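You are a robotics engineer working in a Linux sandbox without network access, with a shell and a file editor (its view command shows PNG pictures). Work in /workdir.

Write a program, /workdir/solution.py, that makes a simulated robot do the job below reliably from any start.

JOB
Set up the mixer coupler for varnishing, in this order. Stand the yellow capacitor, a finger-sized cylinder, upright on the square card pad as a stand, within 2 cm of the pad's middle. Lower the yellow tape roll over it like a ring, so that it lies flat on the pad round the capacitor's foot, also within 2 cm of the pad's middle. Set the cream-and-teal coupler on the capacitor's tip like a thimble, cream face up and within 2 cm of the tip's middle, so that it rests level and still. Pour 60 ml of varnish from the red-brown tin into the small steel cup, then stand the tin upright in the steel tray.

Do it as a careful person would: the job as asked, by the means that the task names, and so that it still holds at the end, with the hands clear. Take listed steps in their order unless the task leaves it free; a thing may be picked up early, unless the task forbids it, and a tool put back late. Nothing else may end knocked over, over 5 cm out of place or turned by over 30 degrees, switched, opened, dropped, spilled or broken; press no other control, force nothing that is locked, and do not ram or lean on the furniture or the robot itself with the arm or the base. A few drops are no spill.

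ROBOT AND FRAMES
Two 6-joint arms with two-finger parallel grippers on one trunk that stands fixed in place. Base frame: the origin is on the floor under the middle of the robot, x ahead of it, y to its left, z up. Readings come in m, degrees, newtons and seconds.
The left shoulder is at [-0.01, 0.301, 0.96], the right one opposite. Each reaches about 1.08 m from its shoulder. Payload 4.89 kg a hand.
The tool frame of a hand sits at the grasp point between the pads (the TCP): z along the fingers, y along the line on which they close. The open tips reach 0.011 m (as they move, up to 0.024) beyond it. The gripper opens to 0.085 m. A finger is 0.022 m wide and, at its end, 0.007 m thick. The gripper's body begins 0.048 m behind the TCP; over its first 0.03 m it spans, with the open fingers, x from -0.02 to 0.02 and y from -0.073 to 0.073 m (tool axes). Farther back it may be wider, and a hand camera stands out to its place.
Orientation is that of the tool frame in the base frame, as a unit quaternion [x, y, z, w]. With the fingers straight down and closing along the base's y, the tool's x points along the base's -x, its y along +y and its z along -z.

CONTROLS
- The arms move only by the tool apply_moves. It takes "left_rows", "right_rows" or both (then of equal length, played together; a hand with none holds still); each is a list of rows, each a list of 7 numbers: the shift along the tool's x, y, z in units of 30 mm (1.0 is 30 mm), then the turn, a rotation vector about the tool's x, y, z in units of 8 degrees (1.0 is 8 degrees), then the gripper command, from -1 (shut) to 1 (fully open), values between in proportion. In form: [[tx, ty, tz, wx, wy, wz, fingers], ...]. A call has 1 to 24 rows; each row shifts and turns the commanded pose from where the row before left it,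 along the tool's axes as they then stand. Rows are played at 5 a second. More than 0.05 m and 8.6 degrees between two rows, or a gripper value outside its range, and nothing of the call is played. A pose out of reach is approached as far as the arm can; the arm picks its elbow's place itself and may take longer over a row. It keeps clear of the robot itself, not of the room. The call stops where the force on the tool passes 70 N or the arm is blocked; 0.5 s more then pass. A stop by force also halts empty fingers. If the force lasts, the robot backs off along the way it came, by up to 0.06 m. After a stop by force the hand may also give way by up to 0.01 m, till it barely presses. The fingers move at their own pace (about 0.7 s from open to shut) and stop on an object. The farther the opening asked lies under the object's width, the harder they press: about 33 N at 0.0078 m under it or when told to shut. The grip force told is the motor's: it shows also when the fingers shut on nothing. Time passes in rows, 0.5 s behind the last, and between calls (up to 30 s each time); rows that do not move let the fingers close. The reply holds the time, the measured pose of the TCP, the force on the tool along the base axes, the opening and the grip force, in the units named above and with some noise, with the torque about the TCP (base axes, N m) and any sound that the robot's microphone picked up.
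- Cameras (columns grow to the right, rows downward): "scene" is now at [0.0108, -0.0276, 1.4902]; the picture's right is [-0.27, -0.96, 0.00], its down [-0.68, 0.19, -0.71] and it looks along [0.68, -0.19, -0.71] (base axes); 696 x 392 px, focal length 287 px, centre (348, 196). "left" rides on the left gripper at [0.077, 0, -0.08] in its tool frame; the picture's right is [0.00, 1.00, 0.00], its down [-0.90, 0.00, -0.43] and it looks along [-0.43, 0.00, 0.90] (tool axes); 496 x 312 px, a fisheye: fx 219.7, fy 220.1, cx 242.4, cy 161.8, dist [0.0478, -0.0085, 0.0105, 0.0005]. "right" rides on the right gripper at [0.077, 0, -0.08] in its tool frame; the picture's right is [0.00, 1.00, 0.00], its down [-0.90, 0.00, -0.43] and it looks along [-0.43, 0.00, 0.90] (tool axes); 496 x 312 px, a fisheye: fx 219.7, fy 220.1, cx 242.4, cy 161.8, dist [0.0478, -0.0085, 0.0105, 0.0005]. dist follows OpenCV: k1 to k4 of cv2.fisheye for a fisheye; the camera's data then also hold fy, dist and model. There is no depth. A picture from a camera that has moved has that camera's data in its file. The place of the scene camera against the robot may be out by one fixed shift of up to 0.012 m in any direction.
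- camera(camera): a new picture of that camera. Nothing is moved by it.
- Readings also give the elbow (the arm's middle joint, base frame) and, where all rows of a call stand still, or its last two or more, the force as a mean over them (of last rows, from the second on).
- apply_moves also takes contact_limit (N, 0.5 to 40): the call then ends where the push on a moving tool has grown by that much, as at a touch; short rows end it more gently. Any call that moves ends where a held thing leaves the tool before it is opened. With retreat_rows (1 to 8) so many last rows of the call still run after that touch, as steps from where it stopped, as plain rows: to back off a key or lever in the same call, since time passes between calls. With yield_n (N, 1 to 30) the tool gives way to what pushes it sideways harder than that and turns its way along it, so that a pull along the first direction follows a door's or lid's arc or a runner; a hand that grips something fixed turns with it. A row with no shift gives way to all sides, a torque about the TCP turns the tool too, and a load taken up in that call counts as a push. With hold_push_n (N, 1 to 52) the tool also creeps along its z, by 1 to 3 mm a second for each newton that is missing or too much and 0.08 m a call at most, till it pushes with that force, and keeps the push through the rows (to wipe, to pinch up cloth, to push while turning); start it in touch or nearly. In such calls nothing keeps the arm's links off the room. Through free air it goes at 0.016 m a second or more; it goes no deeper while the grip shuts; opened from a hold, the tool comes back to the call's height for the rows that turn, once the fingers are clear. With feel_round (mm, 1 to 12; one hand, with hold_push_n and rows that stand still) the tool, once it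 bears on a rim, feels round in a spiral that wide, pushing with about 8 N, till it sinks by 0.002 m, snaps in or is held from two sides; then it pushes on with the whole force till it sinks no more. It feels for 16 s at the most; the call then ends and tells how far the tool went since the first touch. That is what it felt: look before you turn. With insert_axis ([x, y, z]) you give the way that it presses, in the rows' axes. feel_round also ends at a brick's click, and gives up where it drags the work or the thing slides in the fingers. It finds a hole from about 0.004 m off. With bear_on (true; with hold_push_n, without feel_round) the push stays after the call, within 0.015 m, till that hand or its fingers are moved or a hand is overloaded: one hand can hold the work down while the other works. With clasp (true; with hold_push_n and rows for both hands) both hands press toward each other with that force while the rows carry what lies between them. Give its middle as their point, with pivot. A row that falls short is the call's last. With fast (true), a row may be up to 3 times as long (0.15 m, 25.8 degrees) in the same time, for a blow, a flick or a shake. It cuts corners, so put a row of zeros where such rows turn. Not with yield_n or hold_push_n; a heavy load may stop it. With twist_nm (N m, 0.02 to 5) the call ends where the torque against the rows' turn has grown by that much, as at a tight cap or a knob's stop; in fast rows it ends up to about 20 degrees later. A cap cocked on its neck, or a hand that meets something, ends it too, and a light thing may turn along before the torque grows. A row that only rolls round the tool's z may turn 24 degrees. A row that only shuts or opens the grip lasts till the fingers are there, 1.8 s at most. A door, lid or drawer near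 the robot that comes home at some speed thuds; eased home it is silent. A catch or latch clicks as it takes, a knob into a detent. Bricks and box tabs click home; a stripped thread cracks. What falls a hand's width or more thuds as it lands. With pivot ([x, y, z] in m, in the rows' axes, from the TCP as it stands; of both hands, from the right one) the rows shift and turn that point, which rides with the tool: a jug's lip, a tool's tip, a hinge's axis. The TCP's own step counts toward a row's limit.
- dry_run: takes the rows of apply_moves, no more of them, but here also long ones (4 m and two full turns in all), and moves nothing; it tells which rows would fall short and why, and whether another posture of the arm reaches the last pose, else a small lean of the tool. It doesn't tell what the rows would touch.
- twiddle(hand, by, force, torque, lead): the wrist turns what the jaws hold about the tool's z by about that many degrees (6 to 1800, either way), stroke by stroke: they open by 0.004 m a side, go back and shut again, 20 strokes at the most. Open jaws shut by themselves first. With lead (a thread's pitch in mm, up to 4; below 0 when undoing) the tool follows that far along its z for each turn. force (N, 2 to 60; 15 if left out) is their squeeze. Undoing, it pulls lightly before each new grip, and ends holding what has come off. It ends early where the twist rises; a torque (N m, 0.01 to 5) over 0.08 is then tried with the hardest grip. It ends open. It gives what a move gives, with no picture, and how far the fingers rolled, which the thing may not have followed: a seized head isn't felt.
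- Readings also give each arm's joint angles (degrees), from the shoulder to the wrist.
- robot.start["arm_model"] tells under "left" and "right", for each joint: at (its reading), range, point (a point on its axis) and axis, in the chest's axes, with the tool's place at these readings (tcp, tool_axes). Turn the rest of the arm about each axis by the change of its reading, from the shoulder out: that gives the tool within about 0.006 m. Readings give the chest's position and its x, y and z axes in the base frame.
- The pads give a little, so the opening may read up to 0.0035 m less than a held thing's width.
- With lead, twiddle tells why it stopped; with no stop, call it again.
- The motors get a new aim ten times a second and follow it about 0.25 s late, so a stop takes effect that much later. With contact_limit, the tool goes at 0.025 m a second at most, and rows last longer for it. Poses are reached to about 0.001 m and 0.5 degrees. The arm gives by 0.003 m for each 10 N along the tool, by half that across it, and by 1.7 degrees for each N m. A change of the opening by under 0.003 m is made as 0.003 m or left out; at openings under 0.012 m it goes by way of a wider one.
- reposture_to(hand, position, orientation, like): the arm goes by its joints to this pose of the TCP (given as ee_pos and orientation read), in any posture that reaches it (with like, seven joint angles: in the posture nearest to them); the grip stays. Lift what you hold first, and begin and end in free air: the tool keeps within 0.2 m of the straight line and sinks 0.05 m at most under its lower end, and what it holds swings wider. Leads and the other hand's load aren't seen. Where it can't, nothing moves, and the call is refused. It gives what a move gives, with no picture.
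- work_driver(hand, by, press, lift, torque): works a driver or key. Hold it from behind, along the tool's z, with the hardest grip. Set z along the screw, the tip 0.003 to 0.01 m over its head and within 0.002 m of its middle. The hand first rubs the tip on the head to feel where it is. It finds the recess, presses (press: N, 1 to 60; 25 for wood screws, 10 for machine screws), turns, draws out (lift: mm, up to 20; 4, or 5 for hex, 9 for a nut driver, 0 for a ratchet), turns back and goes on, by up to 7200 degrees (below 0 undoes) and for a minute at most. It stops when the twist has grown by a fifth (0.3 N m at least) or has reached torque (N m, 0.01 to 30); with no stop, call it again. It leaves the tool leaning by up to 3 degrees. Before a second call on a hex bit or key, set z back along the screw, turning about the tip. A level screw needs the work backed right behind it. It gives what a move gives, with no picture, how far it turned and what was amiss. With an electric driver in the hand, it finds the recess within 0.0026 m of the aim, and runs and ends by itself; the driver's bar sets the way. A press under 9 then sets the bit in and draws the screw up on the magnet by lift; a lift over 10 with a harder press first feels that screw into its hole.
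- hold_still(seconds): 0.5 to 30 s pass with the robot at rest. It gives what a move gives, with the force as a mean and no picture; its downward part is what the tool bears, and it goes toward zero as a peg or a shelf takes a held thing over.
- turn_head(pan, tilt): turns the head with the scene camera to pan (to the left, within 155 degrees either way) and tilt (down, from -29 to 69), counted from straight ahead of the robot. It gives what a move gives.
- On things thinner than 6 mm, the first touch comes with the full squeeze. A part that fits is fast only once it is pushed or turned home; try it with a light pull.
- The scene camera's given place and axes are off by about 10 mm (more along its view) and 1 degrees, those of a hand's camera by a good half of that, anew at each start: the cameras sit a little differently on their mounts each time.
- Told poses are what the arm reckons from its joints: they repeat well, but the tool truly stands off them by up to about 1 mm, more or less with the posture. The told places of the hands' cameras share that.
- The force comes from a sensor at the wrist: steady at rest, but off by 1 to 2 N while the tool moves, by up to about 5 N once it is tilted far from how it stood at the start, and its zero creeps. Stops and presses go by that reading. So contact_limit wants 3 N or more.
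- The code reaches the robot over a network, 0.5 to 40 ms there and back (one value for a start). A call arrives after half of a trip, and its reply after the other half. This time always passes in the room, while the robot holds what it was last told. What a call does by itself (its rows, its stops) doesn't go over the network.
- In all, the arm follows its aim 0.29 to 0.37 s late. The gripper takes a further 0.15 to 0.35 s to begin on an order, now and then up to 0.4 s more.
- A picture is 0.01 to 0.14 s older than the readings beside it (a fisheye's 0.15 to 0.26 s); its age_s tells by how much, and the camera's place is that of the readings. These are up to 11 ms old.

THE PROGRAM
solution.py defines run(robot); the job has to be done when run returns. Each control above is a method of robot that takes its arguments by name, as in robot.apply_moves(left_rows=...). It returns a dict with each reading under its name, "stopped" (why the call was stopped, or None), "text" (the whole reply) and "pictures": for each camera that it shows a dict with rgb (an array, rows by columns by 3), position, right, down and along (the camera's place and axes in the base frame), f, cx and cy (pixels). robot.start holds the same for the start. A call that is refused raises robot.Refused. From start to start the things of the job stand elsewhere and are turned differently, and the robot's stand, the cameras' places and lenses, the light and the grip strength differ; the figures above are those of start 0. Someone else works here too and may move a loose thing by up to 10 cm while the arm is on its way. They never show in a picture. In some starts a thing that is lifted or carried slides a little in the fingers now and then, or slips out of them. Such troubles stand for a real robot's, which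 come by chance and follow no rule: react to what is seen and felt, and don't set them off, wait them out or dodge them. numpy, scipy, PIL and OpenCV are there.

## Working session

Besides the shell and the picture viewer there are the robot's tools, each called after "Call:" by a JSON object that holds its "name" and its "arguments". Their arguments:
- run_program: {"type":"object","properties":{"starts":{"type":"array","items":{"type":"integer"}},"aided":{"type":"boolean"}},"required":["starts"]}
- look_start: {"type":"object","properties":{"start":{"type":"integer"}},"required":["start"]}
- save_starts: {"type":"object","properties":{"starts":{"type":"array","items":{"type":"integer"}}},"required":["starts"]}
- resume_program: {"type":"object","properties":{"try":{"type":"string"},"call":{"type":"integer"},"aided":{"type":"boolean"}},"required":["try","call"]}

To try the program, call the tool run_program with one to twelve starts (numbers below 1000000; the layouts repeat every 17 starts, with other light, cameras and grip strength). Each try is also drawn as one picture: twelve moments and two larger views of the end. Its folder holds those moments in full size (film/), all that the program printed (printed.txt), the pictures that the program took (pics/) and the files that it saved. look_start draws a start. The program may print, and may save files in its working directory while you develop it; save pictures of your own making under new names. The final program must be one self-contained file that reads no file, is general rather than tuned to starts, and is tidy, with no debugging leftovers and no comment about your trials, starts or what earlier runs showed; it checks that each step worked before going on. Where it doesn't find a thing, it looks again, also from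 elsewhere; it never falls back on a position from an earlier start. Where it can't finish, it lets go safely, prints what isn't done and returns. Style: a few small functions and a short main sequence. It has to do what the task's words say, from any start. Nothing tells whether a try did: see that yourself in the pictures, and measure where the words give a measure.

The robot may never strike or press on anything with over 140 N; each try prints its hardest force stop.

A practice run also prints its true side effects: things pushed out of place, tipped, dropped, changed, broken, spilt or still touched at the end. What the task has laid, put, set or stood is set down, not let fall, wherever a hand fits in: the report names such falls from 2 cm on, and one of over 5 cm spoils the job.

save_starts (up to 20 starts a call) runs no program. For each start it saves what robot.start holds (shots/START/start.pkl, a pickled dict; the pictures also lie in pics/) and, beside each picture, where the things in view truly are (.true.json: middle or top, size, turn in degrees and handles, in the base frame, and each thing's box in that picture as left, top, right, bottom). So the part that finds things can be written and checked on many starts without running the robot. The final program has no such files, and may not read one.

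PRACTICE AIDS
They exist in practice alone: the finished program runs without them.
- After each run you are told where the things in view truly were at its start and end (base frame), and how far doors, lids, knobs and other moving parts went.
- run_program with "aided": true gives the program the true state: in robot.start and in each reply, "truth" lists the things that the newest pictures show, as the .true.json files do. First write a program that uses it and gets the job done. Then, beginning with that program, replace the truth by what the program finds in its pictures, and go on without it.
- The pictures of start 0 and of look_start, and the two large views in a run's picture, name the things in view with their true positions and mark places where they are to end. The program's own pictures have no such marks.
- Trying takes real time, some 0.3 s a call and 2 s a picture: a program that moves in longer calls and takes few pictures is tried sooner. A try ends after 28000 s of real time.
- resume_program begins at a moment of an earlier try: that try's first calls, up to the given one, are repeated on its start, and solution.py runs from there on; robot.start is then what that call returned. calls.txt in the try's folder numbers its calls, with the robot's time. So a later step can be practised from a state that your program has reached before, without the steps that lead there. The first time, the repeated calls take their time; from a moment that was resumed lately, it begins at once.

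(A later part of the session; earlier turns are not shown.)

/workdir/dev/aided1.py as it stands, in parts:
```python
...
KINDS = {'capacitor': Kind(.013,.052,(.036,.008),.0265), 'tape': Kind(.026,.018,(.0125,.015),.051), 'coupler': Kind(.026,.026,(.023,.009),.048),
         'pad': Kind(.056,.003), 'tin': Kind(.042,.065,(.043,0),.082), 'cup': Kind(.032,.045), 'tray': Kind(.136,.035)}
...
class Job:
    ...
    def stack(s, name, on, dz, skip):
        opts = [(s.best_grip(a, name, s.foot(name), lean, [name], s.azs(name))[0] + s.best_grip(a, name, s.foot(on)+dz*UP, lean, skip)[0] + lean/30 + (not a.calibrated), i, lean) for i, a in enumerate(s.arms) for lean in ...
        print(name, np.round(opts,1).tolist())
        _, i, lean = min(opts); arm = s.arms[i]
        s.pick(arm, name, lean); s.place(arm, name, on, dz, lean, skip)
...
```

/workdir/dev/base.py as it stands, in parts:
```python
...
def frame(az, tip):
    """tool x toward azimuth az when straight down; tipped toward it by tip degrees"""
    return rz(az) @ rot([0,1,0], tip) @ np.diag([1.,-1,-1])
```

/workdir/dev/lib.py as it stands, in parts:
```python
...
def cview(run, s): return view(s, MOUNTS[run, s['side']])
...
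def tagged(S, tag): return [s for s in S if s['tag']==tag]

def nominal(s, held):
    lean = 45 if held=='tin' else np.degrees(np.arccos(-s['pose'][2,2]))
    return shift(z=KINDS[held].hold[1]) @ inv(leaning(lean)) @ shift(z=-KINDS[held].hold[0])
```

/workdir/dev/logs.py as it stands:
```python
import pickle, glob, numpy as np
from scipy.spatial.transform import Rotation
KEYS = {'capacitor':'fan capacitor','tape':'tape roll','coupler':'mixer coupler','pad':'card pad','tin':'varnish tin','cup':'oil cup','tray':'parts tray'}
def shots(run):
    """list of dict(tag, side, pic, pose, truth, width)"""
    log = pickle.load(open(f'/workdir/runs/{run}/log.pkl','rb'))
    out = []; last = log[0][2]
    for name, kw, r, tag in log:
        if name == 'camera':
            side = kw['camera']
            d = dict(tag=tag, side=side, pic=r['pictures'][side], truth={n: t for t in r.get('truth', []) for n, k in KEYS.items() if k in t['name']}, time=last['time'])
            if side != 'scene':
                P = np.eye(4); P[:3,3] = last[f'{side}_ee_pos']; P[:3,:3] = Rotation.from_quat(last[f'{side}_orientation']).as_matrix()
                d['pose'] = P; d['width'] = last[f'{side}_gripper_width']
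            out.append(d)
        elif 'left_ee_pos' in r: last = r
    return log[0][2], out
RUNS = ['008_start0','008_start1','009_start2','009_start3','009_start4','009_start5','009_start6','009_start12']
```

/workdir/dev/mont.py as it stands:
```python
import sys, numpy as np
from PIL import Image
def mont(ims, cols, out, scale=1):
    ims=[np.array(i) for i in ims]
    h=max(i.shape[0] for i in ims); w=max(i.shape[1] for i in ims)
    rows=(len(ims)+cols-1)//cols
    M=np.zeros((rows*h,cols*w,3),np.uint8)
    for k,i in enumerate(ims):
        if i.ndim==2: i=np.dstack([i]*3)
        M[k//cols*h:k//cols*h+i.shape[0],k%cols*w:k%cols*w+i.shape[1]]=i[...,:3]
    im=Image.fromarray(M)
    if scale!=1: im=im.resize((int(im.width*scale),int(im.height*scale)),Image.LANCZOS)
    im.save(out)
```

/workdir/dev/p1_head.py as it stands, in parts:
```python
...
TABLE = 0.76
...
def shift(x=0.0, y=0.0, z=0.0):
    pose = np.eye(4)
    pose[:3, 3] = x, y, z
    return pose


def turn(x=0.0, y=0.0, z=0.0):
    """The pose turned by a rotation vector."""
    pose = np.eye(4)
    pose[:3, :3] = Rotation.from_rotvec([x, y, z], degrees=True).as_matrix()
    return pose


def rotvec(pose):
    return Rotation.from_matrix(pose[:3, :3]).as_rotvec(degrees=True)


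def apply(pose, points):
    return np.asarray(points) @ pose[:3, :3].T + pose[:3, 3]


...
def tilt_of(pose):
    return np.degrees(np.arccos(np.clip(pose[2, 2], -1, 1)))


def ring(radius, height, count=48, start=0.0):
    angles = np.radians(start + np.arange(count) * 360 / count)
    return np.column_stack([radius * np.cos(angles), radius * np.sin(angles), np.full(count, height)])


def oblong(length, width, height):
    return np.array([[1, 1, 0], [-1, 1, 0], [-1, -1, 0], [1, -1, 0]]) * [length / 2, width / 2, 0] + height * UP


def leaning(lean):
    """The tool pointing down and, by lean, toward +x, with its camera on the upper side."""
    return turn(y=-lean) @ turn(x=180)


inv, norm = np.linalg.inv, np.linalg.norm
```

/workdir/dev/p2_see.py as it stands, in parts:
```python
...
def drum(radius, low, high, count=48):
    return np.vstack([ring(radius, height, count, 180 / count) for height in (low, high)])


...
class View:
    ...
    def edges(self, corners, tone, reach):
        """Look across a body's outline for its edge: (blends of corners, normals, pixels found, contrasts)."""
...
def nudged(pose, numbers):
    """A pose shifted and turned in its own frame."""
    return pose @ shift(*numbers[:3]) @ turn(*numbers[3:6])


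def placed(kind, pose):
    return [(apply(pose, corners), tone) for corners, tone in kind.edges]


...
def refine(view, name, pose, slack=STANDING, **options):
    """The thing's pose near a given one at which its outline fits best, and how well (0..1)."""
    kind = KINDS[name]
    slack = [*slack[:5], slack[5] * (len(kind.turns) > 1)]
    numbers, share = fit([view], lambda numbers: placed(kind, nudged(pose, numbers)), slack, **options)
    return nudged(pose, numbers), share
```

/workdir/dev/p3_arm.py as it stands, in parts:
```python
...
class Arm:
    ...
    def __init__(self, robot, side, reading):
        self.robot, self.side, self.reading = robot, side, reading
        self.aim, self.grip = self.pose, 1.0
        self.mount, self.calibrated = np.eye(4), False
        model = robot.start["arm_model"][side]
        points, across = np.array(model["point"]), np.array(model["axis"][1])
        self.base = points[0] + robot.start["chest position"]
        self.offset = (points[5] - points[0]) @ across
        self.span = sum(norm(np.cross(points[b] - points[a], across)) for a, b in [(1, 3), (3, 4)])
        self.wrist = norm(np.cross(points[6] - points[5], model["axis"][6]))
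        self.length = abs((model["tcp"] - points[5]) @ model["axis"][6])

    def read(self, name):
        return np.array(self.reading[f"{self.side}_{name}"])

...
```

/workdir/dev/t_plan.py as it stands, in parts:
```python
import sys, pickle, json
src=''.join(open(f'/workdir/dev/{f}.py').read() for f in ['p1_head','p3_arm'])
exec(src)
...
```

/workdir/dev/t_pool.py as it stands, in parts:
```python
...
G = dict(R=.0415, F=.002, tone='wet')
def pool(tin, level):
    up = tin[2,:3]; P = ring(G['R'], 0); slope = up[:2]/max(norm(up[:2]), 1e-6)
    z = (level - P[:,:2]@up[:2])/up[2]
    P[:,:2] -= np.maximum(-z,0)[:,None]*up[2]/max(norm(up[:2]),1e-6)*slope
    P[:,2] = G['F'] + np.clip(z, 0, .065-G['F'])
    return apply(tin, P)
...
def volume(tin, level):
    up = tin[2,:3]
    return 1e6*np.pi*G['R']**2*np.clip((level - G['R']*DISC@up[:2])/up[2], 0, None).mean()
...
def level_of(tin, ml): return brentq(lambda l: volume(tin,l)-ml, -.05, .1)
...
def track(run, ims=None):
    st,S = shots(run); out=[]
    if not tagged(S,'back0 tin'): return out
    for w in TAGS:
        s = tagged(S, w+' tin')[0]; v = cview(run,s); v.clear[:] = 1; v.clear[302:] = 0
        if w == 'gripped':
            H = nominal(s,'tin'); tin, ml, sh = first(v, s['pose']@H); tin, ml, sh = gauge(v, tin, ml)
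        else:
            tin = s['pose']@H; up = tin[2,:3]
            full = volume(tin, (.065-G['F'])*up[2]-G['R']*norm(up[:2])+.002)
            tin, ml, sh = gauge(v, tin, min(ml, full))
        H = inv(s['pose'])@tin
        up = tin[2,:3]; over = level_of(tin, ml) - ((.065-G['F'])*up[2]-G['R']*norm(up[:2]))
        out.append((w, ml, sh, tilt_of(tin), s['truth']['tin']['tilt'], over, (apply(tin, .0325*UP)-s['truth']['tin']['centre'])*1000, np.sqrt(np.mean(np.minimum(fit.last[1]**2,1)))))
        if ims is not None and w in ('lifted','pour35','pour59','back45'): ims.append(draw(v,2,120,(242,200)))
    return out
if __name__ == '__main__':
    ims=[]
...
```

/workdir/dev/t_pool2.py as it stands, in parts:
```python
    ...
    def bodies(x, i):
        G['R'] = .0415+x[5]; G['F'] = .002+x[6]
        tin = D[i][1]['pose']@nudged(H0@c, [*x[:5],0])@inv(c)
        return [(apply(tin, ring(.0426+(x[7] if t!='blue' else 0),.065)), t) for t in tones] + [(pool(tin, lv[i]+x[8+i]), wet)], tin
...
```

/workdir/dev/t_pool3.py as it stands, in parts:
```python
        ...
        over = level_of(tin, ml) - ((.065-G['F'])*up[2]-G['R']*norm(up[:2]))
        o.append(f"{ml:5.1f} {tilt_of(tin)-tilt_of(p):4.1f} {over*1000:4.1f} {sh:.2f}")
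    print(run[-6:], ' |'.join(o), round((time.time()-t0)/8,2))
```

View /workdir/pics/m.png

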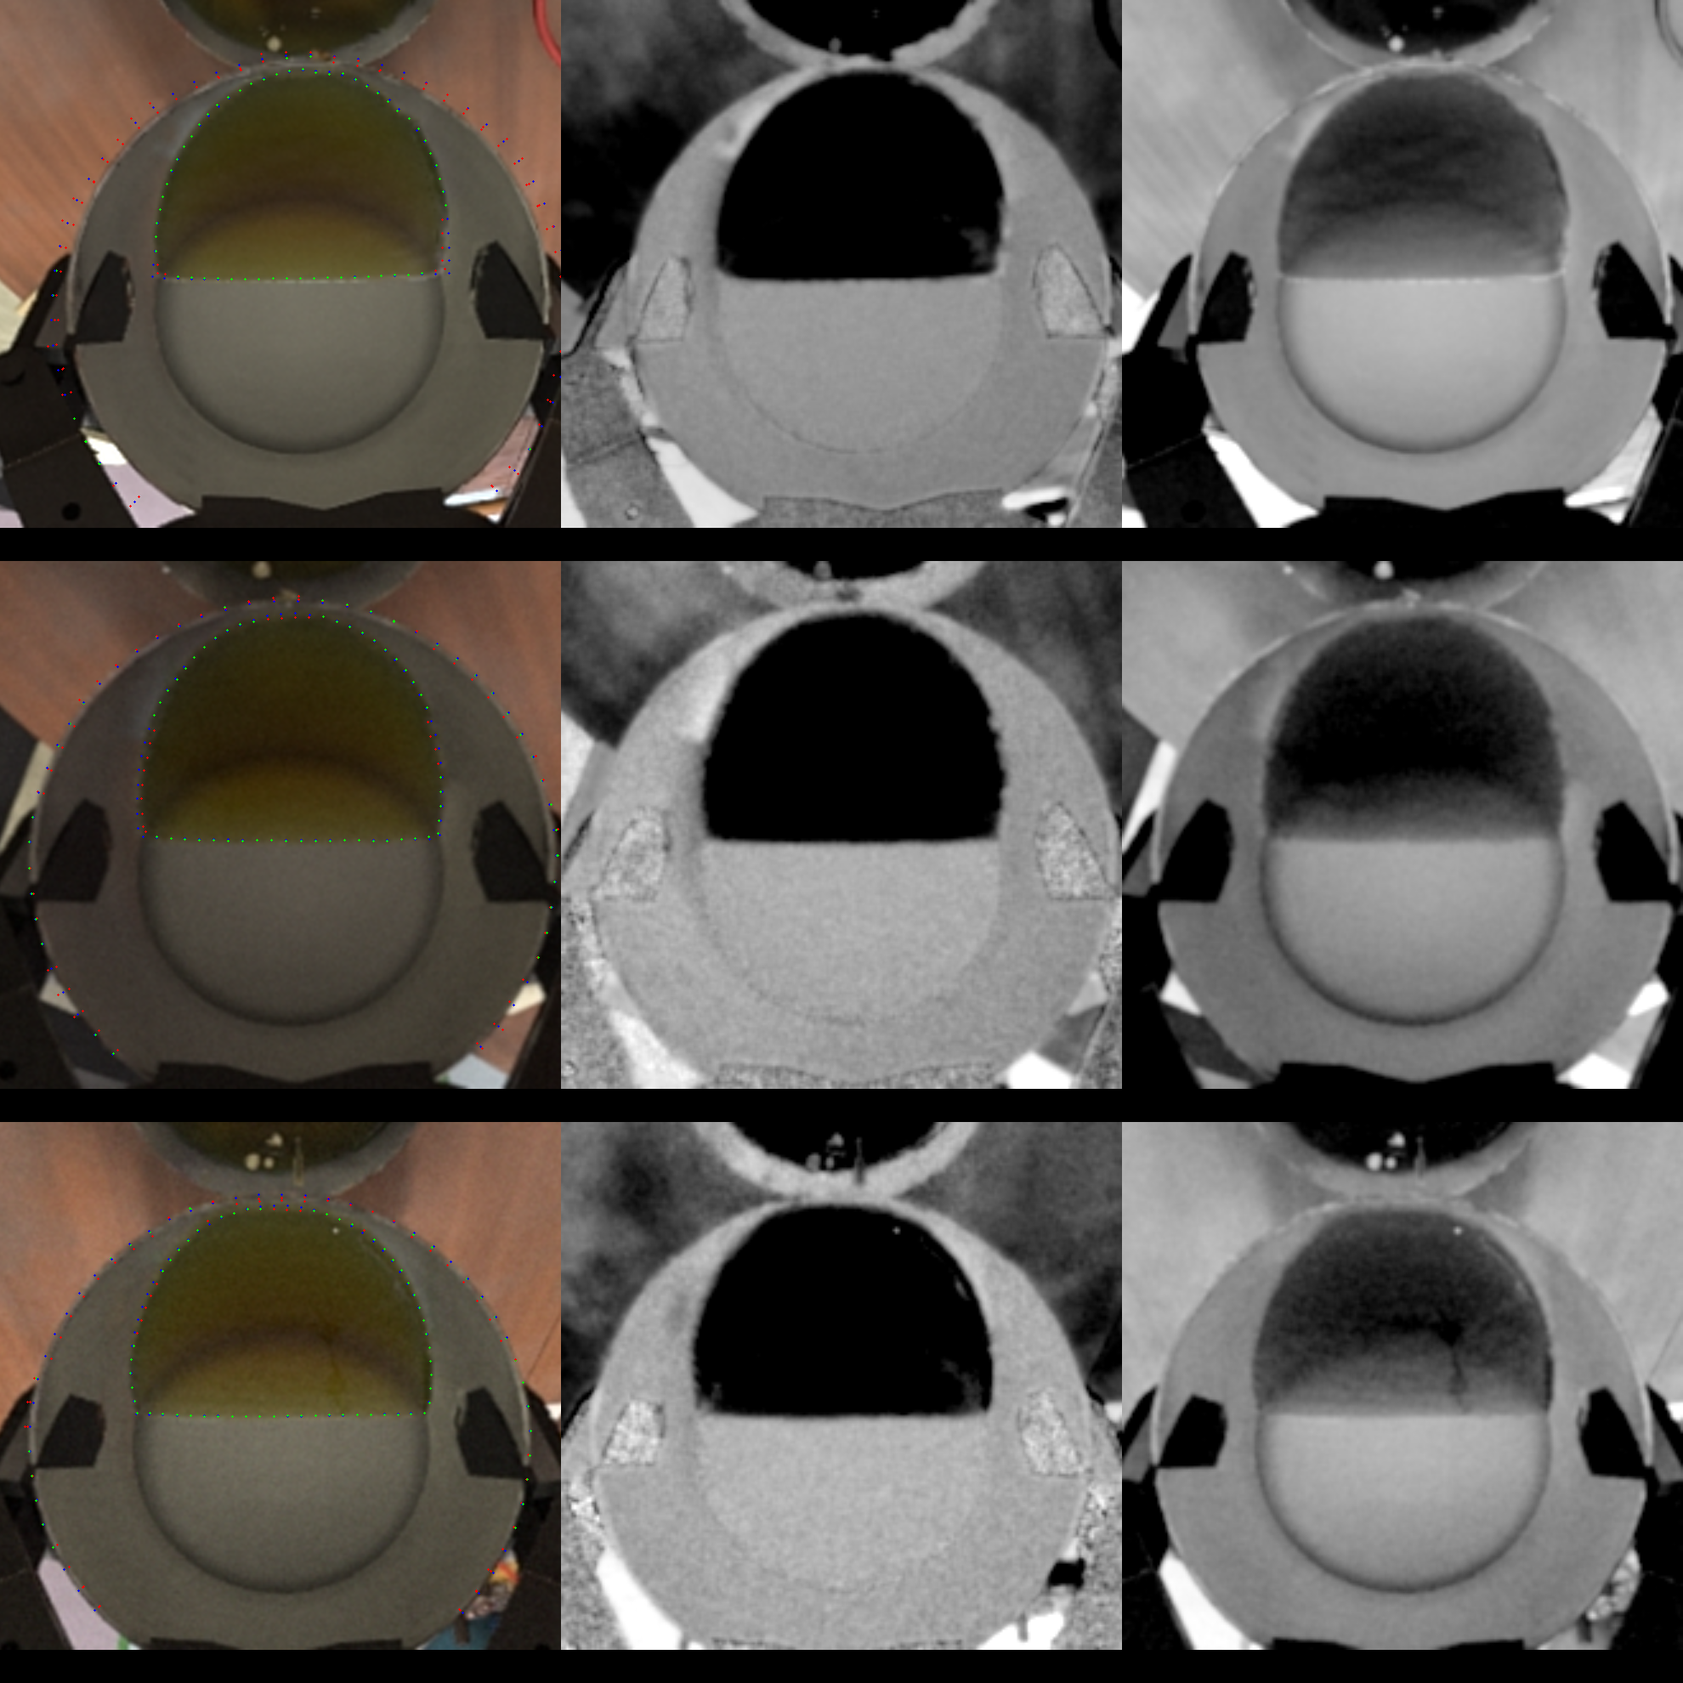

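```bash
cd /workdir/dev && cat > t_pool5.py <<'EOF'
from t_pool import *
import time
G.update(R=.0405, F=.0025, RF=.040)
KINDS['tin'].edges = [(drum(.0427,.06,.065), t) for t in ('blue','glint')]
def held(v, n, pose):
    return max((refine(v, n, shift(z=-d)@pose, slack=(.003,.001,.003,0,0,0), reaches=(.003,.0015,0)) for d in (0,.004,.008)), key=lambda r:r[1])
def gauge(v, tin, slack=(.003,.001,.003,1,2,0)):
    tin, _ = held(v, 'tin', tin)
    levels = np.arange(level_of(tin,3), level_of(tin,190), .001)
    l0 = max(levels, key=lambda l: np.minimum(v.edges(pool(tin,l), G['tone'], 0)[3], .3).sum())
    pose = lambda x: nudged(tin@shift(z=.065), x)@shift(z=-.065)
    x, sh = fit([v], lambda x: placed(KINDS['tin'], pose(x)) + [(pool(pose(x), l0+x[6]), G['tone']), (apply(pose(x), ring(G['RF'],G['F'])),'glint')], [*slack, .005], (.003,.0015,0,0))
    return pose(x), volume(pose(x), l0+x[6]), sh
TAGS = ['pour35','pour42','pour48','pour54','pour59','pour63','back45']
D = {}
for run in RUNS:
    st,S = shots(run)
    if not tagged(S,'back0 tin'): continue
    D[run] = []
    for w in TAGS:
        s = tagged(S, w+' tin')[0]; v = cview(run,s); v.clear[:] = 1; v.clear[302:] = 0
        v.tones['wet3'] = -v.tones['blue']; D[run].append((s,v))
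if __name__ == '__main__':
 for tone, RF in (('wet2',.0395),('wet2',.040),('wet3',.040)):
  G['tone'] = tone; G['RF'] = RF; print(tone, RF)
  for run in D:
    o=[]; t0=time.time()
    for s,v in D[run]:
        p = s['pose']@nominal(s,'tin')
        tin, ml, sh = gauge(v, p); up = tin[2,:3]
        over = level_of(tin, ml) - ((.065-G['F'])*up[2]-G['R']*norm(up[:2]))
        marks, miss, trust = fit.last; k = len(marks[-1][2])
        o.append(f"{ml:5.1f} {tilt_of(tin)-tilt_of(p):4.1f} {over*1000:4.1f} {sh:.2f}")
    print(run[-6:], ' |'.join(o), round(float(np.median(miss[-k:][trust[-k:]>.7])),2), round((time.time()-t0)/7,2))
EOF
python t_pool5.py
```

```text
wet2 0.0395
start0 142.4  0.9 -4.5 0.57 |139.7 -0.5  0.1 0.59 |111.2 -1.2  0.0 0.58 | 85.1 -0.9  0.2 0.53 | 65.8 -1.2 -0.0 0.54 | 52.0 -0.9  0.0 0.51 | 50.2 -1.3 -15.0 0.60 0.12 0.15
start1 117.0  0.4 -9.1 0.59 |117.4 -0.3 -3.2 0.62 |111.5 -0.8  0.4 0.64 | 83.6 -1.1 -0.2 0.63 | 66.4 -0.9  0.4 0.61 | 52.8 -1.2  0.1 0.56 | 49.5 -1.3 -15.2 0.67 0.04 0.15
start2 113.4 -2.4 -12.5 0.52 |115.3 -2.8 -6.0 0.54 |114.6 -2.5 -0.6 0.52 | 93.0 -3.0 -0.0 0.52 | 70.9 -2.7  0.0 0.49 | 59.1 -3.3  0.1 0.44 | 55.5 -3.5 -15.6 0.54 0.02 0.16
start3 132.7 -0.3 -7.2 0.62 |133.2  0.0 -0.5 0.57 |111.5 -1.1  0.1 0.63 | 83.9 -1.0  0.0 0.56 | 65.6 -1.4 -0.2 0.55 | 55.8 -1.2  0.7 0.48 | 52.9 -1.3 -14.2 0.64 -0.35 0.15
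start4 137.9  0.2 -5.9 0.61 |138.1 -0.4  0.1 0.57 |111.7 -1.0  0.1 0.62 | 85.6 -1.4 -0.1 0.59 | 67.2 -1.3  0.2 0.51 | 53.0 -1.2 -0.1 0.49 | 50.6 -1.5 -15.2 0.65 nan 0.16
start6 120.2 -0.1 -9.1 0.54 |121.4 -0.7 -3.3 0.58 |110.7 -1.0 -0.1 0.58 | 84.4 -1.4 -0.3 0.51 | 66.4 -1.3 -0.1 0.43 | 52.7 -1.5 -0.4 0.43 | 51.0 -1.6 -15.2 0.58 0.08 0.16
wet2 0.04
start0 142.6  0.8 -4.6 0.58 |139.6 -0.5  0.1 0.58 |111.7 -1.5 -0.1 0.55 | 85.8 -1.3  0.1 0.51 | 66.5 -1.5 -0.1 0.52 | 52.6 -1.3 -0.2 0.49 | 50.4 -1.9 -15.5 0.58 0.19 0.16
start1 117.2  0.7 -8.7 0.59 |117.3 -0.2 -3.2 0.62 |111.7 -1.0  0.2 0.62 | 83.9 -1.5 -0.4 0.61 | 66.9 -1.4  0.1 0.61 | 53.4 -1.7 -0.1 0.55 | 49.6 -1.9 -15.7 0.66 0.14 0.15
start2 113.4 -2.4 -12.5 0.51 |115.8 -3.1 -6.2 0.50 |115.5 -2.8 -0.7 0.50 | 93.6 -3.3 -0.1 0.50 | 71.7 -3.0 -0.0 0.47 | 59.4 -3.9 -0.3 0.42 | 55.4 -4.1 -16.1 0.54 0.61 0.15
start3 133.0 -0.5 -7.4 0.63 |133.2  0.1 -0.5 0.56 |112.1 -1.4 -0.1 0.63 | 84.6 -1.4 -0.1 0.54 | 66.1 -1.8 -0.4 0.53 | 55.9 -1.8  0.3 0.46 | 53.0 -1.8 -14.6 0.62 -0.39 0.15
start4 137.9  0.2 -5.9 0.60 |138.1 -0.4  0.1 0.57 |111.7 -1.0 -0.0 0.58 | 86.1 -1.7 -0.3 0.57 | 67.7 -1.7 -0.0 0.49 | 53.6 -1.6 -0.3 0.48 | 50.7 -2.1 -15.6 0.64 nan 0.15
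start6 120.2 -0.1 -9.1 0.53 |121.4 -0.7 -3.3 0.57 |109.7 -1.9 -1.0 0.55 | 85.1 -1.7 -0.4 0.49 | 67.1 -1.7 -0.2 0.43 | 53.4 -1.9 -0.5 0.41 | 51.2 -2.2 -15.7 0.57 0.08 0.15
wet3 0.04
start0 142.7  0.8 -4.6 0.57 |139.7 -0.5  0.1 0.57 |112.2 -1.3  0.1 0.57 | 86.1 -1.2  0.2 0.49 | 66.6 -1.4 -0.0 0.53 | 52.9 -1.3 -0.1 0.49 | 50.5 -1.9 -15.5 0.58 0.21 0.15
start1 117.0  0.5 -9.0 0.58 |117.4 -0.1 -3.1 0.62 |111.7 -1.0  0.3 0.62 | 84.1 -1.5 -0.4 0.62 | 66.9 -1.4  0.2 0.61 | 53.4 -1.6 -0.1 0.55 | 49.7 -1.9 -15.6 0.66 0.15 0.15
start2 113.0 -2.6 -12.8 0.50 |115.8 -2.9 -6.0 0.49 |115.8 -2.8 -0.6 0.48 | 93.7 -3.2 -0.0 0.50 | 71.9 -3.0  0.0 0.47 | 59.3 -3.9 -0.3 0.41 | 55.5 -4.1 -16.1 0.54 0.62 0.15
start3 132.9 -0.5 -7.4 0.61 |133.3  0.2 -0.4 0.57 |112.4 -1.4  0.0 0.63 | 84.8 -1.4 -0.1 0.53 | 66.2 -1.8 -0.4 0.52 | 55.9 -1.8  0.2 0.44 | 53.1 -1.8 -14.6 0.61 -0.39 0.13
start4 138.0  0.2 -5.9 0.60 |138.4 -0.4  0.2 0.58 |111.9 -0.8  0.2 0.58 | 86.3 -1.7 -0.2 0.56 | 67.8 -1.6  0.1 0.49 | 53.6 -1.6 -0.2 0.47 | 50.7 -2.0 -15.6 0.64 nan 0.13
start6 120.2 -0.2 -9.2 0.52 |121.5 -0.7 -3.3 0.56 |111.5 -1.2 -0.1 0.54 | 85.3 -1.6 -0.3 0.48 | 67.3 -1.6 -0.1 0.42 | 53.6 -1.8 -0.3 0.42 | 51.3 -2.2 -15.7 0.56 0.08 0.14
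numpy/_core/fromnumeric.py:3860: RuntimeWarning: Mean of empty slice.
  return _methods._mean(a, axis=axis, dtype=dtype,
numpy/_core/_methods.py:144: RuntimeWarning: invalid value encountered in scalar divide
  ret = ret.dtype.type(ret / rcount)
```

```bash
cd /workdir/dev && for r in 008_start0 008_start1 009_start2 009_start3 009_start4 009_start6 009_start12; do echo $r; cat ../runs/$r/out.txt ../runs/$r/printed.txt 2>/dev/null | grep -A5 "^pick tin" | cut -c1-150; done; python - <<'EOF'
import pickle, numpy as np
log = pickle.load(open('/workdir/runs/009_start12/log.pkl','rb'))
for name,kw,r,tag in log[-16:]:
    if name=='camera': print('camera', tag, [ (t['centre'],t['yaw'],t['tilt']) for t in r['truth'] if 'varnish tin' in t['name']]); continue
    rows = kw.get('left_rows',[])
    print(name, len(rows), rows[-1][-1] if rows else '', r['time'], r['left_ee_pos'], r['left_contact_force'], r['left_gripper_width'], r['left_joint angles'], r['stopped'])
print(log[-1][2]['text'][:600]); print(log[0][2]['arm_model']['left']['range'])
EOF
```

```text
008_start0
pick tin right 45 0.0 60 [ 0.26   3.119 47.306]
  left 0.0 miss [0.6 0.3 0.4]
  width 0.0828 32.5
  lifted 133.8 slid [-0.  0. -0.] tilt 0 w 0.0828 32.5
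pour 7.894919286223336e-17 60 0
  cupnear 138.1 slid [ 0.  1. -0.] tilt 0 w 0.0828 32.5
008_start1
pick tin left 45 0.0 30 [  0.339 -10.233  30.89 ]
  left 0.0 miss [ 0.1  0.  -0.2]
  width 0.0806 22.6
  lifted 146.4 slid [0. 0. 0.] tilt 0 w 0.0806 22.9
pour 1.96908682319548 75 -20
  cupnear 149.8 slid [ 1. -0. -0.] tilt 0 w 0.0806 22.8
009_start2
pick tin left 45 1.68 20 [ 0.132  2.003 12.937]
  left 0.0 miss [-0.9  0.5 -0.2]
  widths [0.0821, 0.0837, 0.084, 0.0829] yaw 86.0 20 1
  phase 28.09719548517353 0.0807
  width 0.0807 34.2
  lifted 203.1 slid [-0.  0.  1.] tilt 0 w 0.0807 34.1
009_start3
pick tin left 45 0.0 60 [  0.3   -12.659  66.175]
  left 0.0 miss [0.4 0.5 0.7]
  widths [0.0821, 0.0835, 0.0835, 0.0823] yaw 89.99999999999999 60 1
  phase 26.61655877958294 0.0811
  width 0.0811 40.6
  lifted 195.9 slid [ 1. -0. -0.] tilt 0 w 0.0811 41.6
009_start4
pick tin left 45 0.01 60 [ 0.164 -9.636 62.303]
  left 0.0 miss [ 0.2 -0.5  0.4]
  widths [0.0835, 0.0835, 0.0818, 0.0799] yaw -171.0 60 1
  phase 20.39352314703727 0.0799
  width 0.0799 37.2
  lifted 179.1 slid [ 1. -1.  0.] tilt 0 w 0.0799 37.3
009_start6
pick tin left 45 0.0 50 [  0.4   -22.913  66.505]
  left 0.0 miss [ 0.3 -0.4 -0.1]
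  widths [0.0837, 0.0815, 0.0809, 0.0831] yaw 171.0 50 1
  phase 12.5212598919215 0.08
  width 0.08 36.3
  lifted 184.1 slid [-0.  0. -1.] tilt 0 w 0.08 36.7
009_start12
pick tin left 45 0.02 30 [  0.059 -33.288  54.562]
  left 0.0 miss [-0.1 -0.4 -0.3]
  widths [0.0811, 0.0833, 0.084, 0.0833] yaw -9.0 30 1
Traceback (most recent call last):
  File "solution.py", line 389, in run
    _job_run(rec)
apply_moves 1 1.0 162.6 [0.8162, -0.0883, 0.8025] [-0.9, 1.2, 0.4] 0.0852 [35.3, 69.2, 0.0, 47.5, 139.4, 130.2, -123.0] None
camera behind tin [([0.844, -0.072, 0.792], -9.0, 0)]
apply_moves 9 1.0 165.0 [0.8439, -0.0724, 0.8022] [-1.4, 0.3, 0.2] 0.0852 [33.3, 71.1, 0.0, 43.8, 139.1, 129.4, -125.3] None
camera around tin [([0.844, -0.072, 0.792], -9.0, 0)]
apply_moves 1 -1.0 166.8 [0.8439, -0.0725, 0.8023] [-1.5, -0.1, 0.1] 0.0811 [33.4, 71.1, 0.0, 43.8, 139.1, 129.4, -125.3] None
apply_moves 1 1.0 167.8 [0.8439, -0.0724, 0.8023] [-1.5, 0.1, 0.5] 0.0852 [33.4, 71.1, 0.0, 43.8, 139.1, 129.4, -125.3] None
apply_moves 3 1.0 169.0 [0.8435, -0.0725, 0.8022] [-1.2, 0.4, 0.5] 0.0852 [33.9, 73.7, 0.0, 36.6, 128.0, 132.2, -115.4] None
apply_moves 1 -1.0 171.0 [0.8435, -0.0727, 0.8023] [-1.3, 0.6, 0.4] 0.0833 [33.9, 73.7, 0.0, 36.7, 128.0, 132.2, -115.4] None
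apply_moves 1 1.0 172.4 [0.8435, -0.0727, 0.8023] [-1.1, 0.3, 0.6] 0.0852 [33.9, 73.7, 0.0, 36.7, 128.0, 132.2, -115.4] None
apply_moves 3 1.0 173.6 [0.8437, -0.0723, 0.8021] [-1.5, 1.1, 1.0] 0.0852 [34.3, 77.6, 0.0, 26.7, 114.7, 134.1, -104.8] None
apply_moves 1 -1.0 175.4 [0.8437, -0.0723, 0.8022] [-1.2, 0.7, 0.8] 0.084 [34.3, 77.6, 0.0, 26.7, 114.7, 134.1, -104.8] None
apply_moves 1 1.0 176.7 [0.8437, -0.0723, 0.8022] [-1.4, 0.6, 0.8] 0.0852 [34.3, 77.6, 0.0, 26.7, 114.7, 134.1, -104.8] None
apply_moves 3 1.0 177.9 [0.8437, -0.0722, 0.8022] [-0.9, 0.6, 0.6] 0.0852 [34.4, 85.3, 0.0, 8.6, 97.3, 134.9, -94.6] None
apply_moves 1 -1.0 179.7 [0.8436, -0.0721, 0.8023] [-1.7, 1.2, 1.0] 0.0833 [34.4, 85.3, 0.0, 8.7, 97.3, 134.9, -94.6] None
apply_moves 1 1.0 181.1 [0.8436, -0.0721, 0.8023] [-1.2, 1.0, 0.9] 0.0852 [34.4, 85.3, 0.0, 8.7, 97.3, 134.9, -94.6] None
apply_moves 21 1.0 185.9 [0.8265, -0.0614, 0.8021] [-1.4, 0.8, 0.4] 0.0852 [34.4, 86.6, 0.0, 4.2, 86.9, 134.8, -84.2] None
time: 185.9
left_ee_pos: [0.8265, -0.0614, 0.8021]
left_orientation: [0.802, 0.46, 0.332, -0.188]
left_contact_force: [-1.4, 0.8, 0.4]
left_wrist_torque: [-0.1, -0.11, -0.16]
left_gripper_width: 0.0852
left_grip_force: 0.0
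left_joint angles: [34.4, 86.6, 0.0, 4.2, 86.9, 134.8, -84.2]
left_elbow: [0.4061, 0.1739, 0.9851]
left hand out of reach, approached as far as the arm can: row 21 (row 21: joint 3 at its end (1 is at the shoulder); short by 0.021 m and 0.0 degrees)
right_ee_pos: [0.4794, -0.5499, 1.0993]
right_orientation: [-0.001, 1.0, 0.002, 0.001]
right_contact_force: [0.1, 0.8, 0.1]
rig
[[-170.0, 170.0], [-95.0, 112.0], [0.0, 0.0], [2.0, 164.0], [-66.0, 273.0], [-170.0, 170.0], [-175.0, 175.0]]
```

```bash
cd /workdir/dev && cp p2_see.py old_p2_see.py && cat > p2_see.py <<'EOF'

# ---------------------------------------------------------------- the things

@dataclass
class Kind:
    """What a thing looks like and how it is held."""
    half: tuple         # radius, or half length and half width
    height: float
    turns: range        # turns about its axis from which to try its outline
    zones: list         # seen from above: (from, to, colour, least share), counted outward from its edge
    edges: list         # (corners of a convex part, the tone that is high inside it)
    hold: tuple = None  # the grip point's height on the thing and its z in the tool frame

    def outside(self, x, y):
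        """How far places in the thing's frame lie outside its edge, seen from above."""
        if len(self.half) == 1:
            return np.hypot(x, y) - self.half[0]
        return np.maximum(abs(x) - self.half[0], abs(y) - self.half[1])

    def parts(self, pose):
        return [(apply(pose, corners), tone) for corners, tone in self.edges]


KINDS = {
    "capacitor": Kind((0.0133,), 0.052, range(1), [(-1, -0.002, "yellow", 1), (0.003, 0.012, "plain", 0.9)],
                      [(drum(0.0133, 0, 0.0515), "yellow")], (0.036, 0.008)),
    "tape": Kind((0.026,), 0.018, range(1),
                 [(-1, -0.012, "plain", 1), (-0.007, -0.001, "yellow", 0.7), (0.004, 0.012, "plain", 0.9)],
                 [(drum(0.0261, 0, 0.018), "yellow"), (ring(0.0173, 0.018), "dark")], (0.0125, 0.015)),
    "coupler": Kind((0.024,), 0.026, range(0, 45, 15),
                    [(-1, -0.019, "dim", 0.7), (-0.012, -0.002, "cream", 1), (0.005, 0.013, "dim", 1)],
                    [(drum(0.0268, 0.023, 0.026, 8), "light"), (ring(0.0086, 0.026), "dark")], (0.023, 0.009)),
    "pad": Kind((0.041, 0.04), 0.003, range(0, 360, 15), [(-0.012, -0.003, "card", 1), (0.004, 0.012, "wood", 1)],
                [(np.array([[-42, 42, 3], [40, 42, 3], [44, -31, 3], [-45, -39, 3]]) / 1000, "light")]),
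    "tin": Kind((0.0415,), 0.065, range(1),
                [(-1, -0.005, "yellow", 0.25), (-0.012, -0.002, "steel", 0.35), (-0.012, -0.002, "lining", 1),
                 (0.004, 0.012, "warm", 1)], [(drum(0.0427, 0.06, 0.065), "blue")], (0.043, 0.0)),
    "cup": Kind((0.031,), 0.045, range(1), [(-1, -0.003, "steel", 1), (0.005, 0.014, "warm", 0.9)],
                [(ring(0.031, 0.045), "grey")]),
    "tray": Kind((0.08, 0.11), 0.035, range(0, 180, 10), [(-1, -0.005, "steel", 1), (0.008, 0.025, "warm", 0.9)],
                 [(oblong(0.16, 0.22, 0.035), "grey")]),
}
BORE, FLOOR = 0.0405, 0.0025  # the tin's inner radius and the height of its floor


# ---------------------------------------------------------------- seeing

def ramp(values, low, high):
    return np.clip((values - low) / (high - low), 0, 1)


def sample(image, pixels):
    pixels = pixels.astype(np.float32)
    return cv2.remap(image, pixels[..., 0], pixels[..., 1], cv2.INTER_LINEAR)


class View:
    """A hand camera's picture, its colours measured against the wood of the bench."""

    def __init__(self, picture, mount):
        self.picture, self.mount = picture, mount
        self.told = shift(*picture["position"])
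        self.told[:3, :3] = np.column_stack([picture["right"], picture["down"], picture["along"]])
        logs = np.log(cv2.GaussianBlur(picture["rgb"].astype(np.float32), (0, 0), 0.6) + 6)
        r, g, b = logs.transpose(2, 0, 1)
        wood = (abs(r - g - 0.34) < 0.16) & (abs(g - b - 0.21) < 0.19) & (g > 3.7)
        r, g, b = (logs - np.median(logs[wood if wood.any() else g > 0], axis=0)).transpose(2, 0, 1)
        light = (np.exp(g) + np.exp(b)) / 2
        self.tones = {"yellow": np.exp(g) - 0.7 * np.exp(b), "light": light, "dark": -light, "wet": g - b,
                      "grey": 1.5 * (g - r), "blue": 1.3 * (b - (r + g) / 2), "glint": np.log(light) / 2}
        warm, bright = ramp(r - g, -0.2, -0.12), ramp(g, 0.3, 0.55)
        yellow = ramp(g - b, 0.15, 0.28) * ramp(r - g, 0.1, 0)
        steel = (1 - warm) * ramp(g - b, 0.05, -0.03)
        self.colours = {"yellow": yellow, "plain": 1 - yellow, "dim": 1 - bright, "steel": steel, "warm": warm,
                        "cream": ramp(r - g, -0.17, -0.23) * bright * (1 - yellow), "lining": np.maximum(steel, yellow),
                        "card": ramp(r - g, -0.07, -0.15) * bright * (1 - yellow) * ramp(g - b, -0.06, 0),
                        "wood": warm * (1 - bright)}
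        rows, columns = np.indices(g.shape)
        self.clear = np.float32((np.hypot(columns - picture["cx"], rows - picture["cy"]) < 240) & (rows < len(g) - 10))

    @property
    def camera(self):
        return self.told @ self.mount

    def pixels(self, points):
        """Where points of the base frame lie in the picture."""
        x, y, z = np.moveaxis(apply(inv(self.camera), points), -1, 0)
        off = np.hypot(x, y) + 1e-9
        angle = np.arctan2(off, z)
        bend = angle * np.polyval([*self.picture["dist"][::-1], 1], angle ** 2) / off
        return np.stack([self.picture["cx"] + self.picture["f"] * x * bend,
                         self.picture["cy"] + self.picture["fy"] * y * bend], -1)

    def shows(self, points):
        """The share of the points that nothing of the hand hides."""
        return float(sample(self.clear, self.pixels(points)[None]).mean())

    def outline(self, corners, count=64):
        """Evenly spaced points round a convex body as the camera sees it, each as a blend of its corners."""
        seen = apply(inv(self.camera), corners)
        order = cv2.convexHull(np.float32(seen[:, :2] / np.maximum(seen[:, 2:], 1e-3)), returnPoints=False).ravel()
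        order = np.append(order, order[0])
        rays = seen[order] / norm(seen[order], axis=1)[:, None]
        way = np.append(0, np.cumsum(norm(np.diff(rays, axis=0), axis=1)))
        stops = (np.arange(count) + 0.5) / count * way[-1]
        return np.column_stack([np.interp(stops, way, order == corner) for corner in range(len(corners))])

    def hide(self, corners):
        cv2.fillPoly(self.clear, [np.int32(self.pixels(self.outline(corners) @ corners).round())], 0)

    def edges(self, corners, tone, reach):
        """Look across a body's outline for its edge: (blends of corners, normals, pixels found, contrasts)."""
        blends = self.outline(corners)
        pixels = self.pixels(blends @ corners)
        reach = max(2.0, reach * self.picture["f"] / norm(corners.mean(0) - self.camera[:3, 3]))
        along = np.roll(pixels, -1, 0) - np.roll(pixels, 1, 0)
        normals = along[:, ::-1] * [1, -1] / (norm(along, axis=1)[:, None] + 1e-9)
        steps = np.arange(-reach - 2, reach + 2.1, 0.25)
        lines = pixels[:, None] + steps[:, None] * normals[:, None]
        profiles = cv2.GaussianBlur(sample(self.tones[tone], lines), (7, 3), 0)
        drops, steps = profiles[:, :-12] - profiles[:, 12:], steps[7:-7]
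        before, drop, after = drops[:, :-2], drops[:, 1:-1], drops[:, 2:]
        peaks = np.maximum(drop, 0) * (drop >= before) * (drop > after)
        best = np.arange(len(pixels)), (peaks * np.exp(-0.5 * (steps / reach) ** 2)).argmax(1)
        fine = np.clip((after - before)[best] / (2 * (2 * drop - before - after)[best] + 1e-9), -1, 1)
        found = pixels + (steps[best[1]] + 0.25 * fine)[:, None] * normals
        shown = sample(self.clear, pixels[None])[0] > 0.5
        return blends[shown], normals[shown], found[shown], peaks[best][shown]

    def likeness(self, kind, xs, ys, level):
        """For a grid of places: how much the picture looks like the kind there (0..1), and how well it shows them."""
        def mean(image, zone):
            return cv2.filter2D(image, -1, np.float32(zone / zone.sum()), borderType=cv2.BORDER_CONSTANT)

        pixels = self.pixels(np.stack(np.meshgrid(xs, ys, [level + kind.height], indexing="ij"), -1)[:, :, 0])
        clear = sample(self.clear, pixels)
        colours = [sample(self.colours[zone[2]], pixels) * clear for zone in kind.zones]
        cells = int((norm(kind.half) + 0.025) / (xs[1] - xs[0]))
        x, y = (np.indices((2 * cells + 1,) * 2) - cells) * (xs[1] - xs[0])
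        best = np.zeros_like(clear)
        for angle in np.radians(range(0, 180, 15) if len(kind.half) > 1 else [0]):
            outside = kind.outside(x * np.cos(angle) + y * np.sin(angle), y * np.cos(angle) - x * np.sin(angle))
            like = 1
            for (low, high, _, least), colour in zip(kind.zones, colours):
                zone = (low <= outside) & (outside <= high)
                like = like * ramp(mean(colour, zone) / np.maximum(mean(clear, zone), 0.3), 0.3 * least, least)
            best = np.maximum(best, like)
        return best, mean(clear, outside < 0.01)


def fit(views, bodies, slack, reaches=(0.006, 0.003, 0, 0)):
    """Fit outlines to the edges in the views. bodies(numbers) lists (corners, tone); slack is each number's scale.

    Returns the numbers and the share of the outlines along which an edge was found.
    """
    def misses(scaled):
        parts = bodies(scaled * slack)
        return np.concatenate([((view.pixels(blends @ parts[part][0]) - found) * normals).sum(1)
                               for view, part, blends, normals, found, _ in marks])

    scaled, slack = np.zeros(len(slack)), np.array(slack)
    for reach in reaches:
        parts = bodies(scaled * slack)
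        marks = [(view, part, *view.edges(*parts[part], reach)) for view in views for part in range(len(parts))]
        trust = ramp(np.concatenate([mark[-1] for mark in marks]), 0.03, 0.15)
        if len(trust) < 24 * len(views):
            return scaled * slack, 0.0
        scaled = least_squares(lambda trial: np.append(misses(trial) * trust, trial), scaled,
                               loss="cauchy", f_scale=0.5 + 250 * reach, xtol=1e-3, ftol=1e-4).x
    return scaled * slack, float(np.mean(trust * (abs(misses(scaled)) < 1)))


def refine(view, name, starts, slack=(0.01, 0.01, 0.0003, 0, 0, 20), reaches=(0.006, 0.003, 0, 0)):
    """The pose, near one of the starts, at which the thing's outline fits best, and how well (0..1)."""
    kind = KINDS[name]
    slack = [*slack[:5], slack[5] * (len(kind.turns) > 1)]
    fits = [(start, *fit([view], lambda numbers: kind.parts(nudged(start, numbers)), slack, reaches)) for start in starts]
    start, numbers, share = max(fits, key=lambda result: result[2])
    return nudged(start, numbers), share


def locate(views, name, middle, reach, level=TABLE):
    """Search within reach of a middle for the thing, by its colours and then its outline: (pose, sureness 0..1)."""
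    kind = KINDS[name]
    cell, rim = max(0.002, kind.half[0] / 14), norm(kind.half) + 0.025
    xs, ys = [np.arange(at - far - rim, at + far + rim, cell) for at, far in zip(middle, reach)]
    likes, weights = [], []
    for view in views:
        like, shown = view.likeness(kind, xs, ys, level)
        x, y, z = view.camera[:3, 3]
        likes.append(like)
        weights.append(ramp(shown, 0.4, 0.9) / (1 + ((xs[:, None] - x) ** 2 + (ys - y) ** 2) / (z - level) ** 2) ** 2)
    score = np.sum(np.multiply(likes, weights), 0) / (np.sum(weights, 0) + 0.03)
    score *= (abs(xs[:, None] - middle[0]) <= reach[0]) & (abs(ys - middle[1]) <= reach[1])
    best = shift(*middle, level), 0.0
    for _ in range(6):
        row, column = np.unravel_index(score.argmax(), score.shape)
        if np.sqrt(score[row, column]) > max(best[1], 0.3):
            view = views[np.argmax([weight[row, column] for weight in weights])]
            pose, share = refine(view, name, [shift(xs[row], ys[column], level) @ turn(z=yaw) for yaw in kind.turns])
            best = max(best, (pose, share * np.sqrt(score[row, column])), key=lambda result: result[1])
        score *= np.hypot(xs[:, None] - xs[row], ys - ys[column]) > kind.half[0] + 0.01
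    return best
EOF
python - <<'EOF'
s = open('p1_head.py').read()
s = s.replace('''def rotvec(pose):''','''def nudged(pose, numbers):
    """A pose shifted and turned in its own frame."""
    return pose @ shift(*numbers[:3]) @ turn(*numbers[3:6])


def rotvec(pose):''')
s = s.replace('''def ring(radius, height, count=48, start=0.0):
    angles = np.radians(start + np.arange(count) * 360 / count)
    return np.column_stack([radius * np.cos(angles), radius * np.sin(angles), np.full(count, height)])
''','''def ring(radius, height, count=48):
    angles = (np.arange(count) + 0.5) * 2 * np.pi / count
    return np.column_stack([radius * np.cos(angles), radius * np.sin(angles), np.full(count, height)])


def drum(radius, low, high, count=48):
    return np.vstack([ring(radius, low, count), ring(radius, high, count)])
''')
open('p1_head.py','w').write(s)
import numpy as np
P = np.array([[-55,16],[17,55],[54,-8],[-22,-56]],float)
a = np.radians(-29.5); R = np.array([[np.cos(a),-np.sin(a)],[np.sin(a),np.cos(a)]]); print(P@R.T, (P@R.T).mean(0))
EOF
cat > lib.py <<'EOF'
import sys, pickle, os, time
src = ''.join(open('/workdir/dev/'+f).read() for f in ('p1_head.py','p2_see.py'))
src = src.replace("    return scaled * slack, float(np.mean(trust", "    fit.last = marks, misses(scaled), trust\n    return scaled * slack, float(np.mean(trust")
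exec(src, globals())
from logs import *
from mont import mont
def tpose(name, t):
    return shift(*t['centre']) @ shift(z=-KINDS[name].height/2) @ turn(z=t['yaw']+{'coupler':22.5,'pad':29.5}.get(name,0))
def view(s, mount=None, fingers=True):
    v = View(s['pic'], np.eye(4) if mount is None else mount)
    opening = s['width']; tip = 0.024 - 0.15 * opening
    finger = [(opening / 2, tip), (opening / 2 + 0.009, tip), (0.4 * opening, -0.06), (0.05 + 0.3 * opening, -0.06)]
    for side in (-1, 1) if fingers else ():
        v.hide(apply(s['pose'], [[x, side * y, z] for x in (-0.014, 0.014) for y, z in finger]))
    return v
def draw(v, K=3, half=70, centre=None):
    marks, miss, trust = fit.last
    im = cv2.resize(v.picture['rgb'], None, fx=K, fy=K, interpolation=cv2.INTER_CUBIC)
    k = 0; allp = []
    for vv, part, P, N, F, C in marks:
        for n, f in zip(N, F):
            if vv is v:
                q = f + n*miss[k]; allp.append(q)
                cv2.circle(im, tuple(np.int32((q+.5)*K)), 1, (0,0,255), -1)
                cv2.circle(im, tuple(np.int32((f+.5)*K)), 1, (0,255,0) if trust[k]>.5 and abs(miss[k])<1 else (255,0,0), -1)
            k += 1
    c = np.int32((np.mean(allp,0) if centre is None else np.array(centre))*K)
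    im = cv2.copyMakeBorder(im, half*K, half*K, half*K, half*K, cv2.BORDER_CONSTANT)
    c = np.clip(c, 0, [496*K, 312*K])
    return im[c[1]:c[1]+2*half*K, c[0]:c[0]+2*half*K].copy()
MOUNTS = pickle.load(open('/workdir/dev/mounts.pkl','rb'))
def cview(run, s, **k): return view(s, MOUNTS[run, s['side']], **k)
def tagged(S, tag): return [s for s in S if s['tag']==tag]
def nominal(s, held):
    lean = 45 if held=='tin' else np.degrees(np.arccos(-s['pose'][2,2]))
    return shift(z=KINDS[held].hold[1]) @ inv(leaning(lean)) @ shift(z=-KINDS[held].hold[0])
EOF
```

```text
[[-39.99078632  41.00898694]
 [ 41.87934264  39.49836275]
 [ 43.0598191  -33.55371781]
 [-46.72354468 -37.90660065]] [-0.44379231  2.26175781]
```

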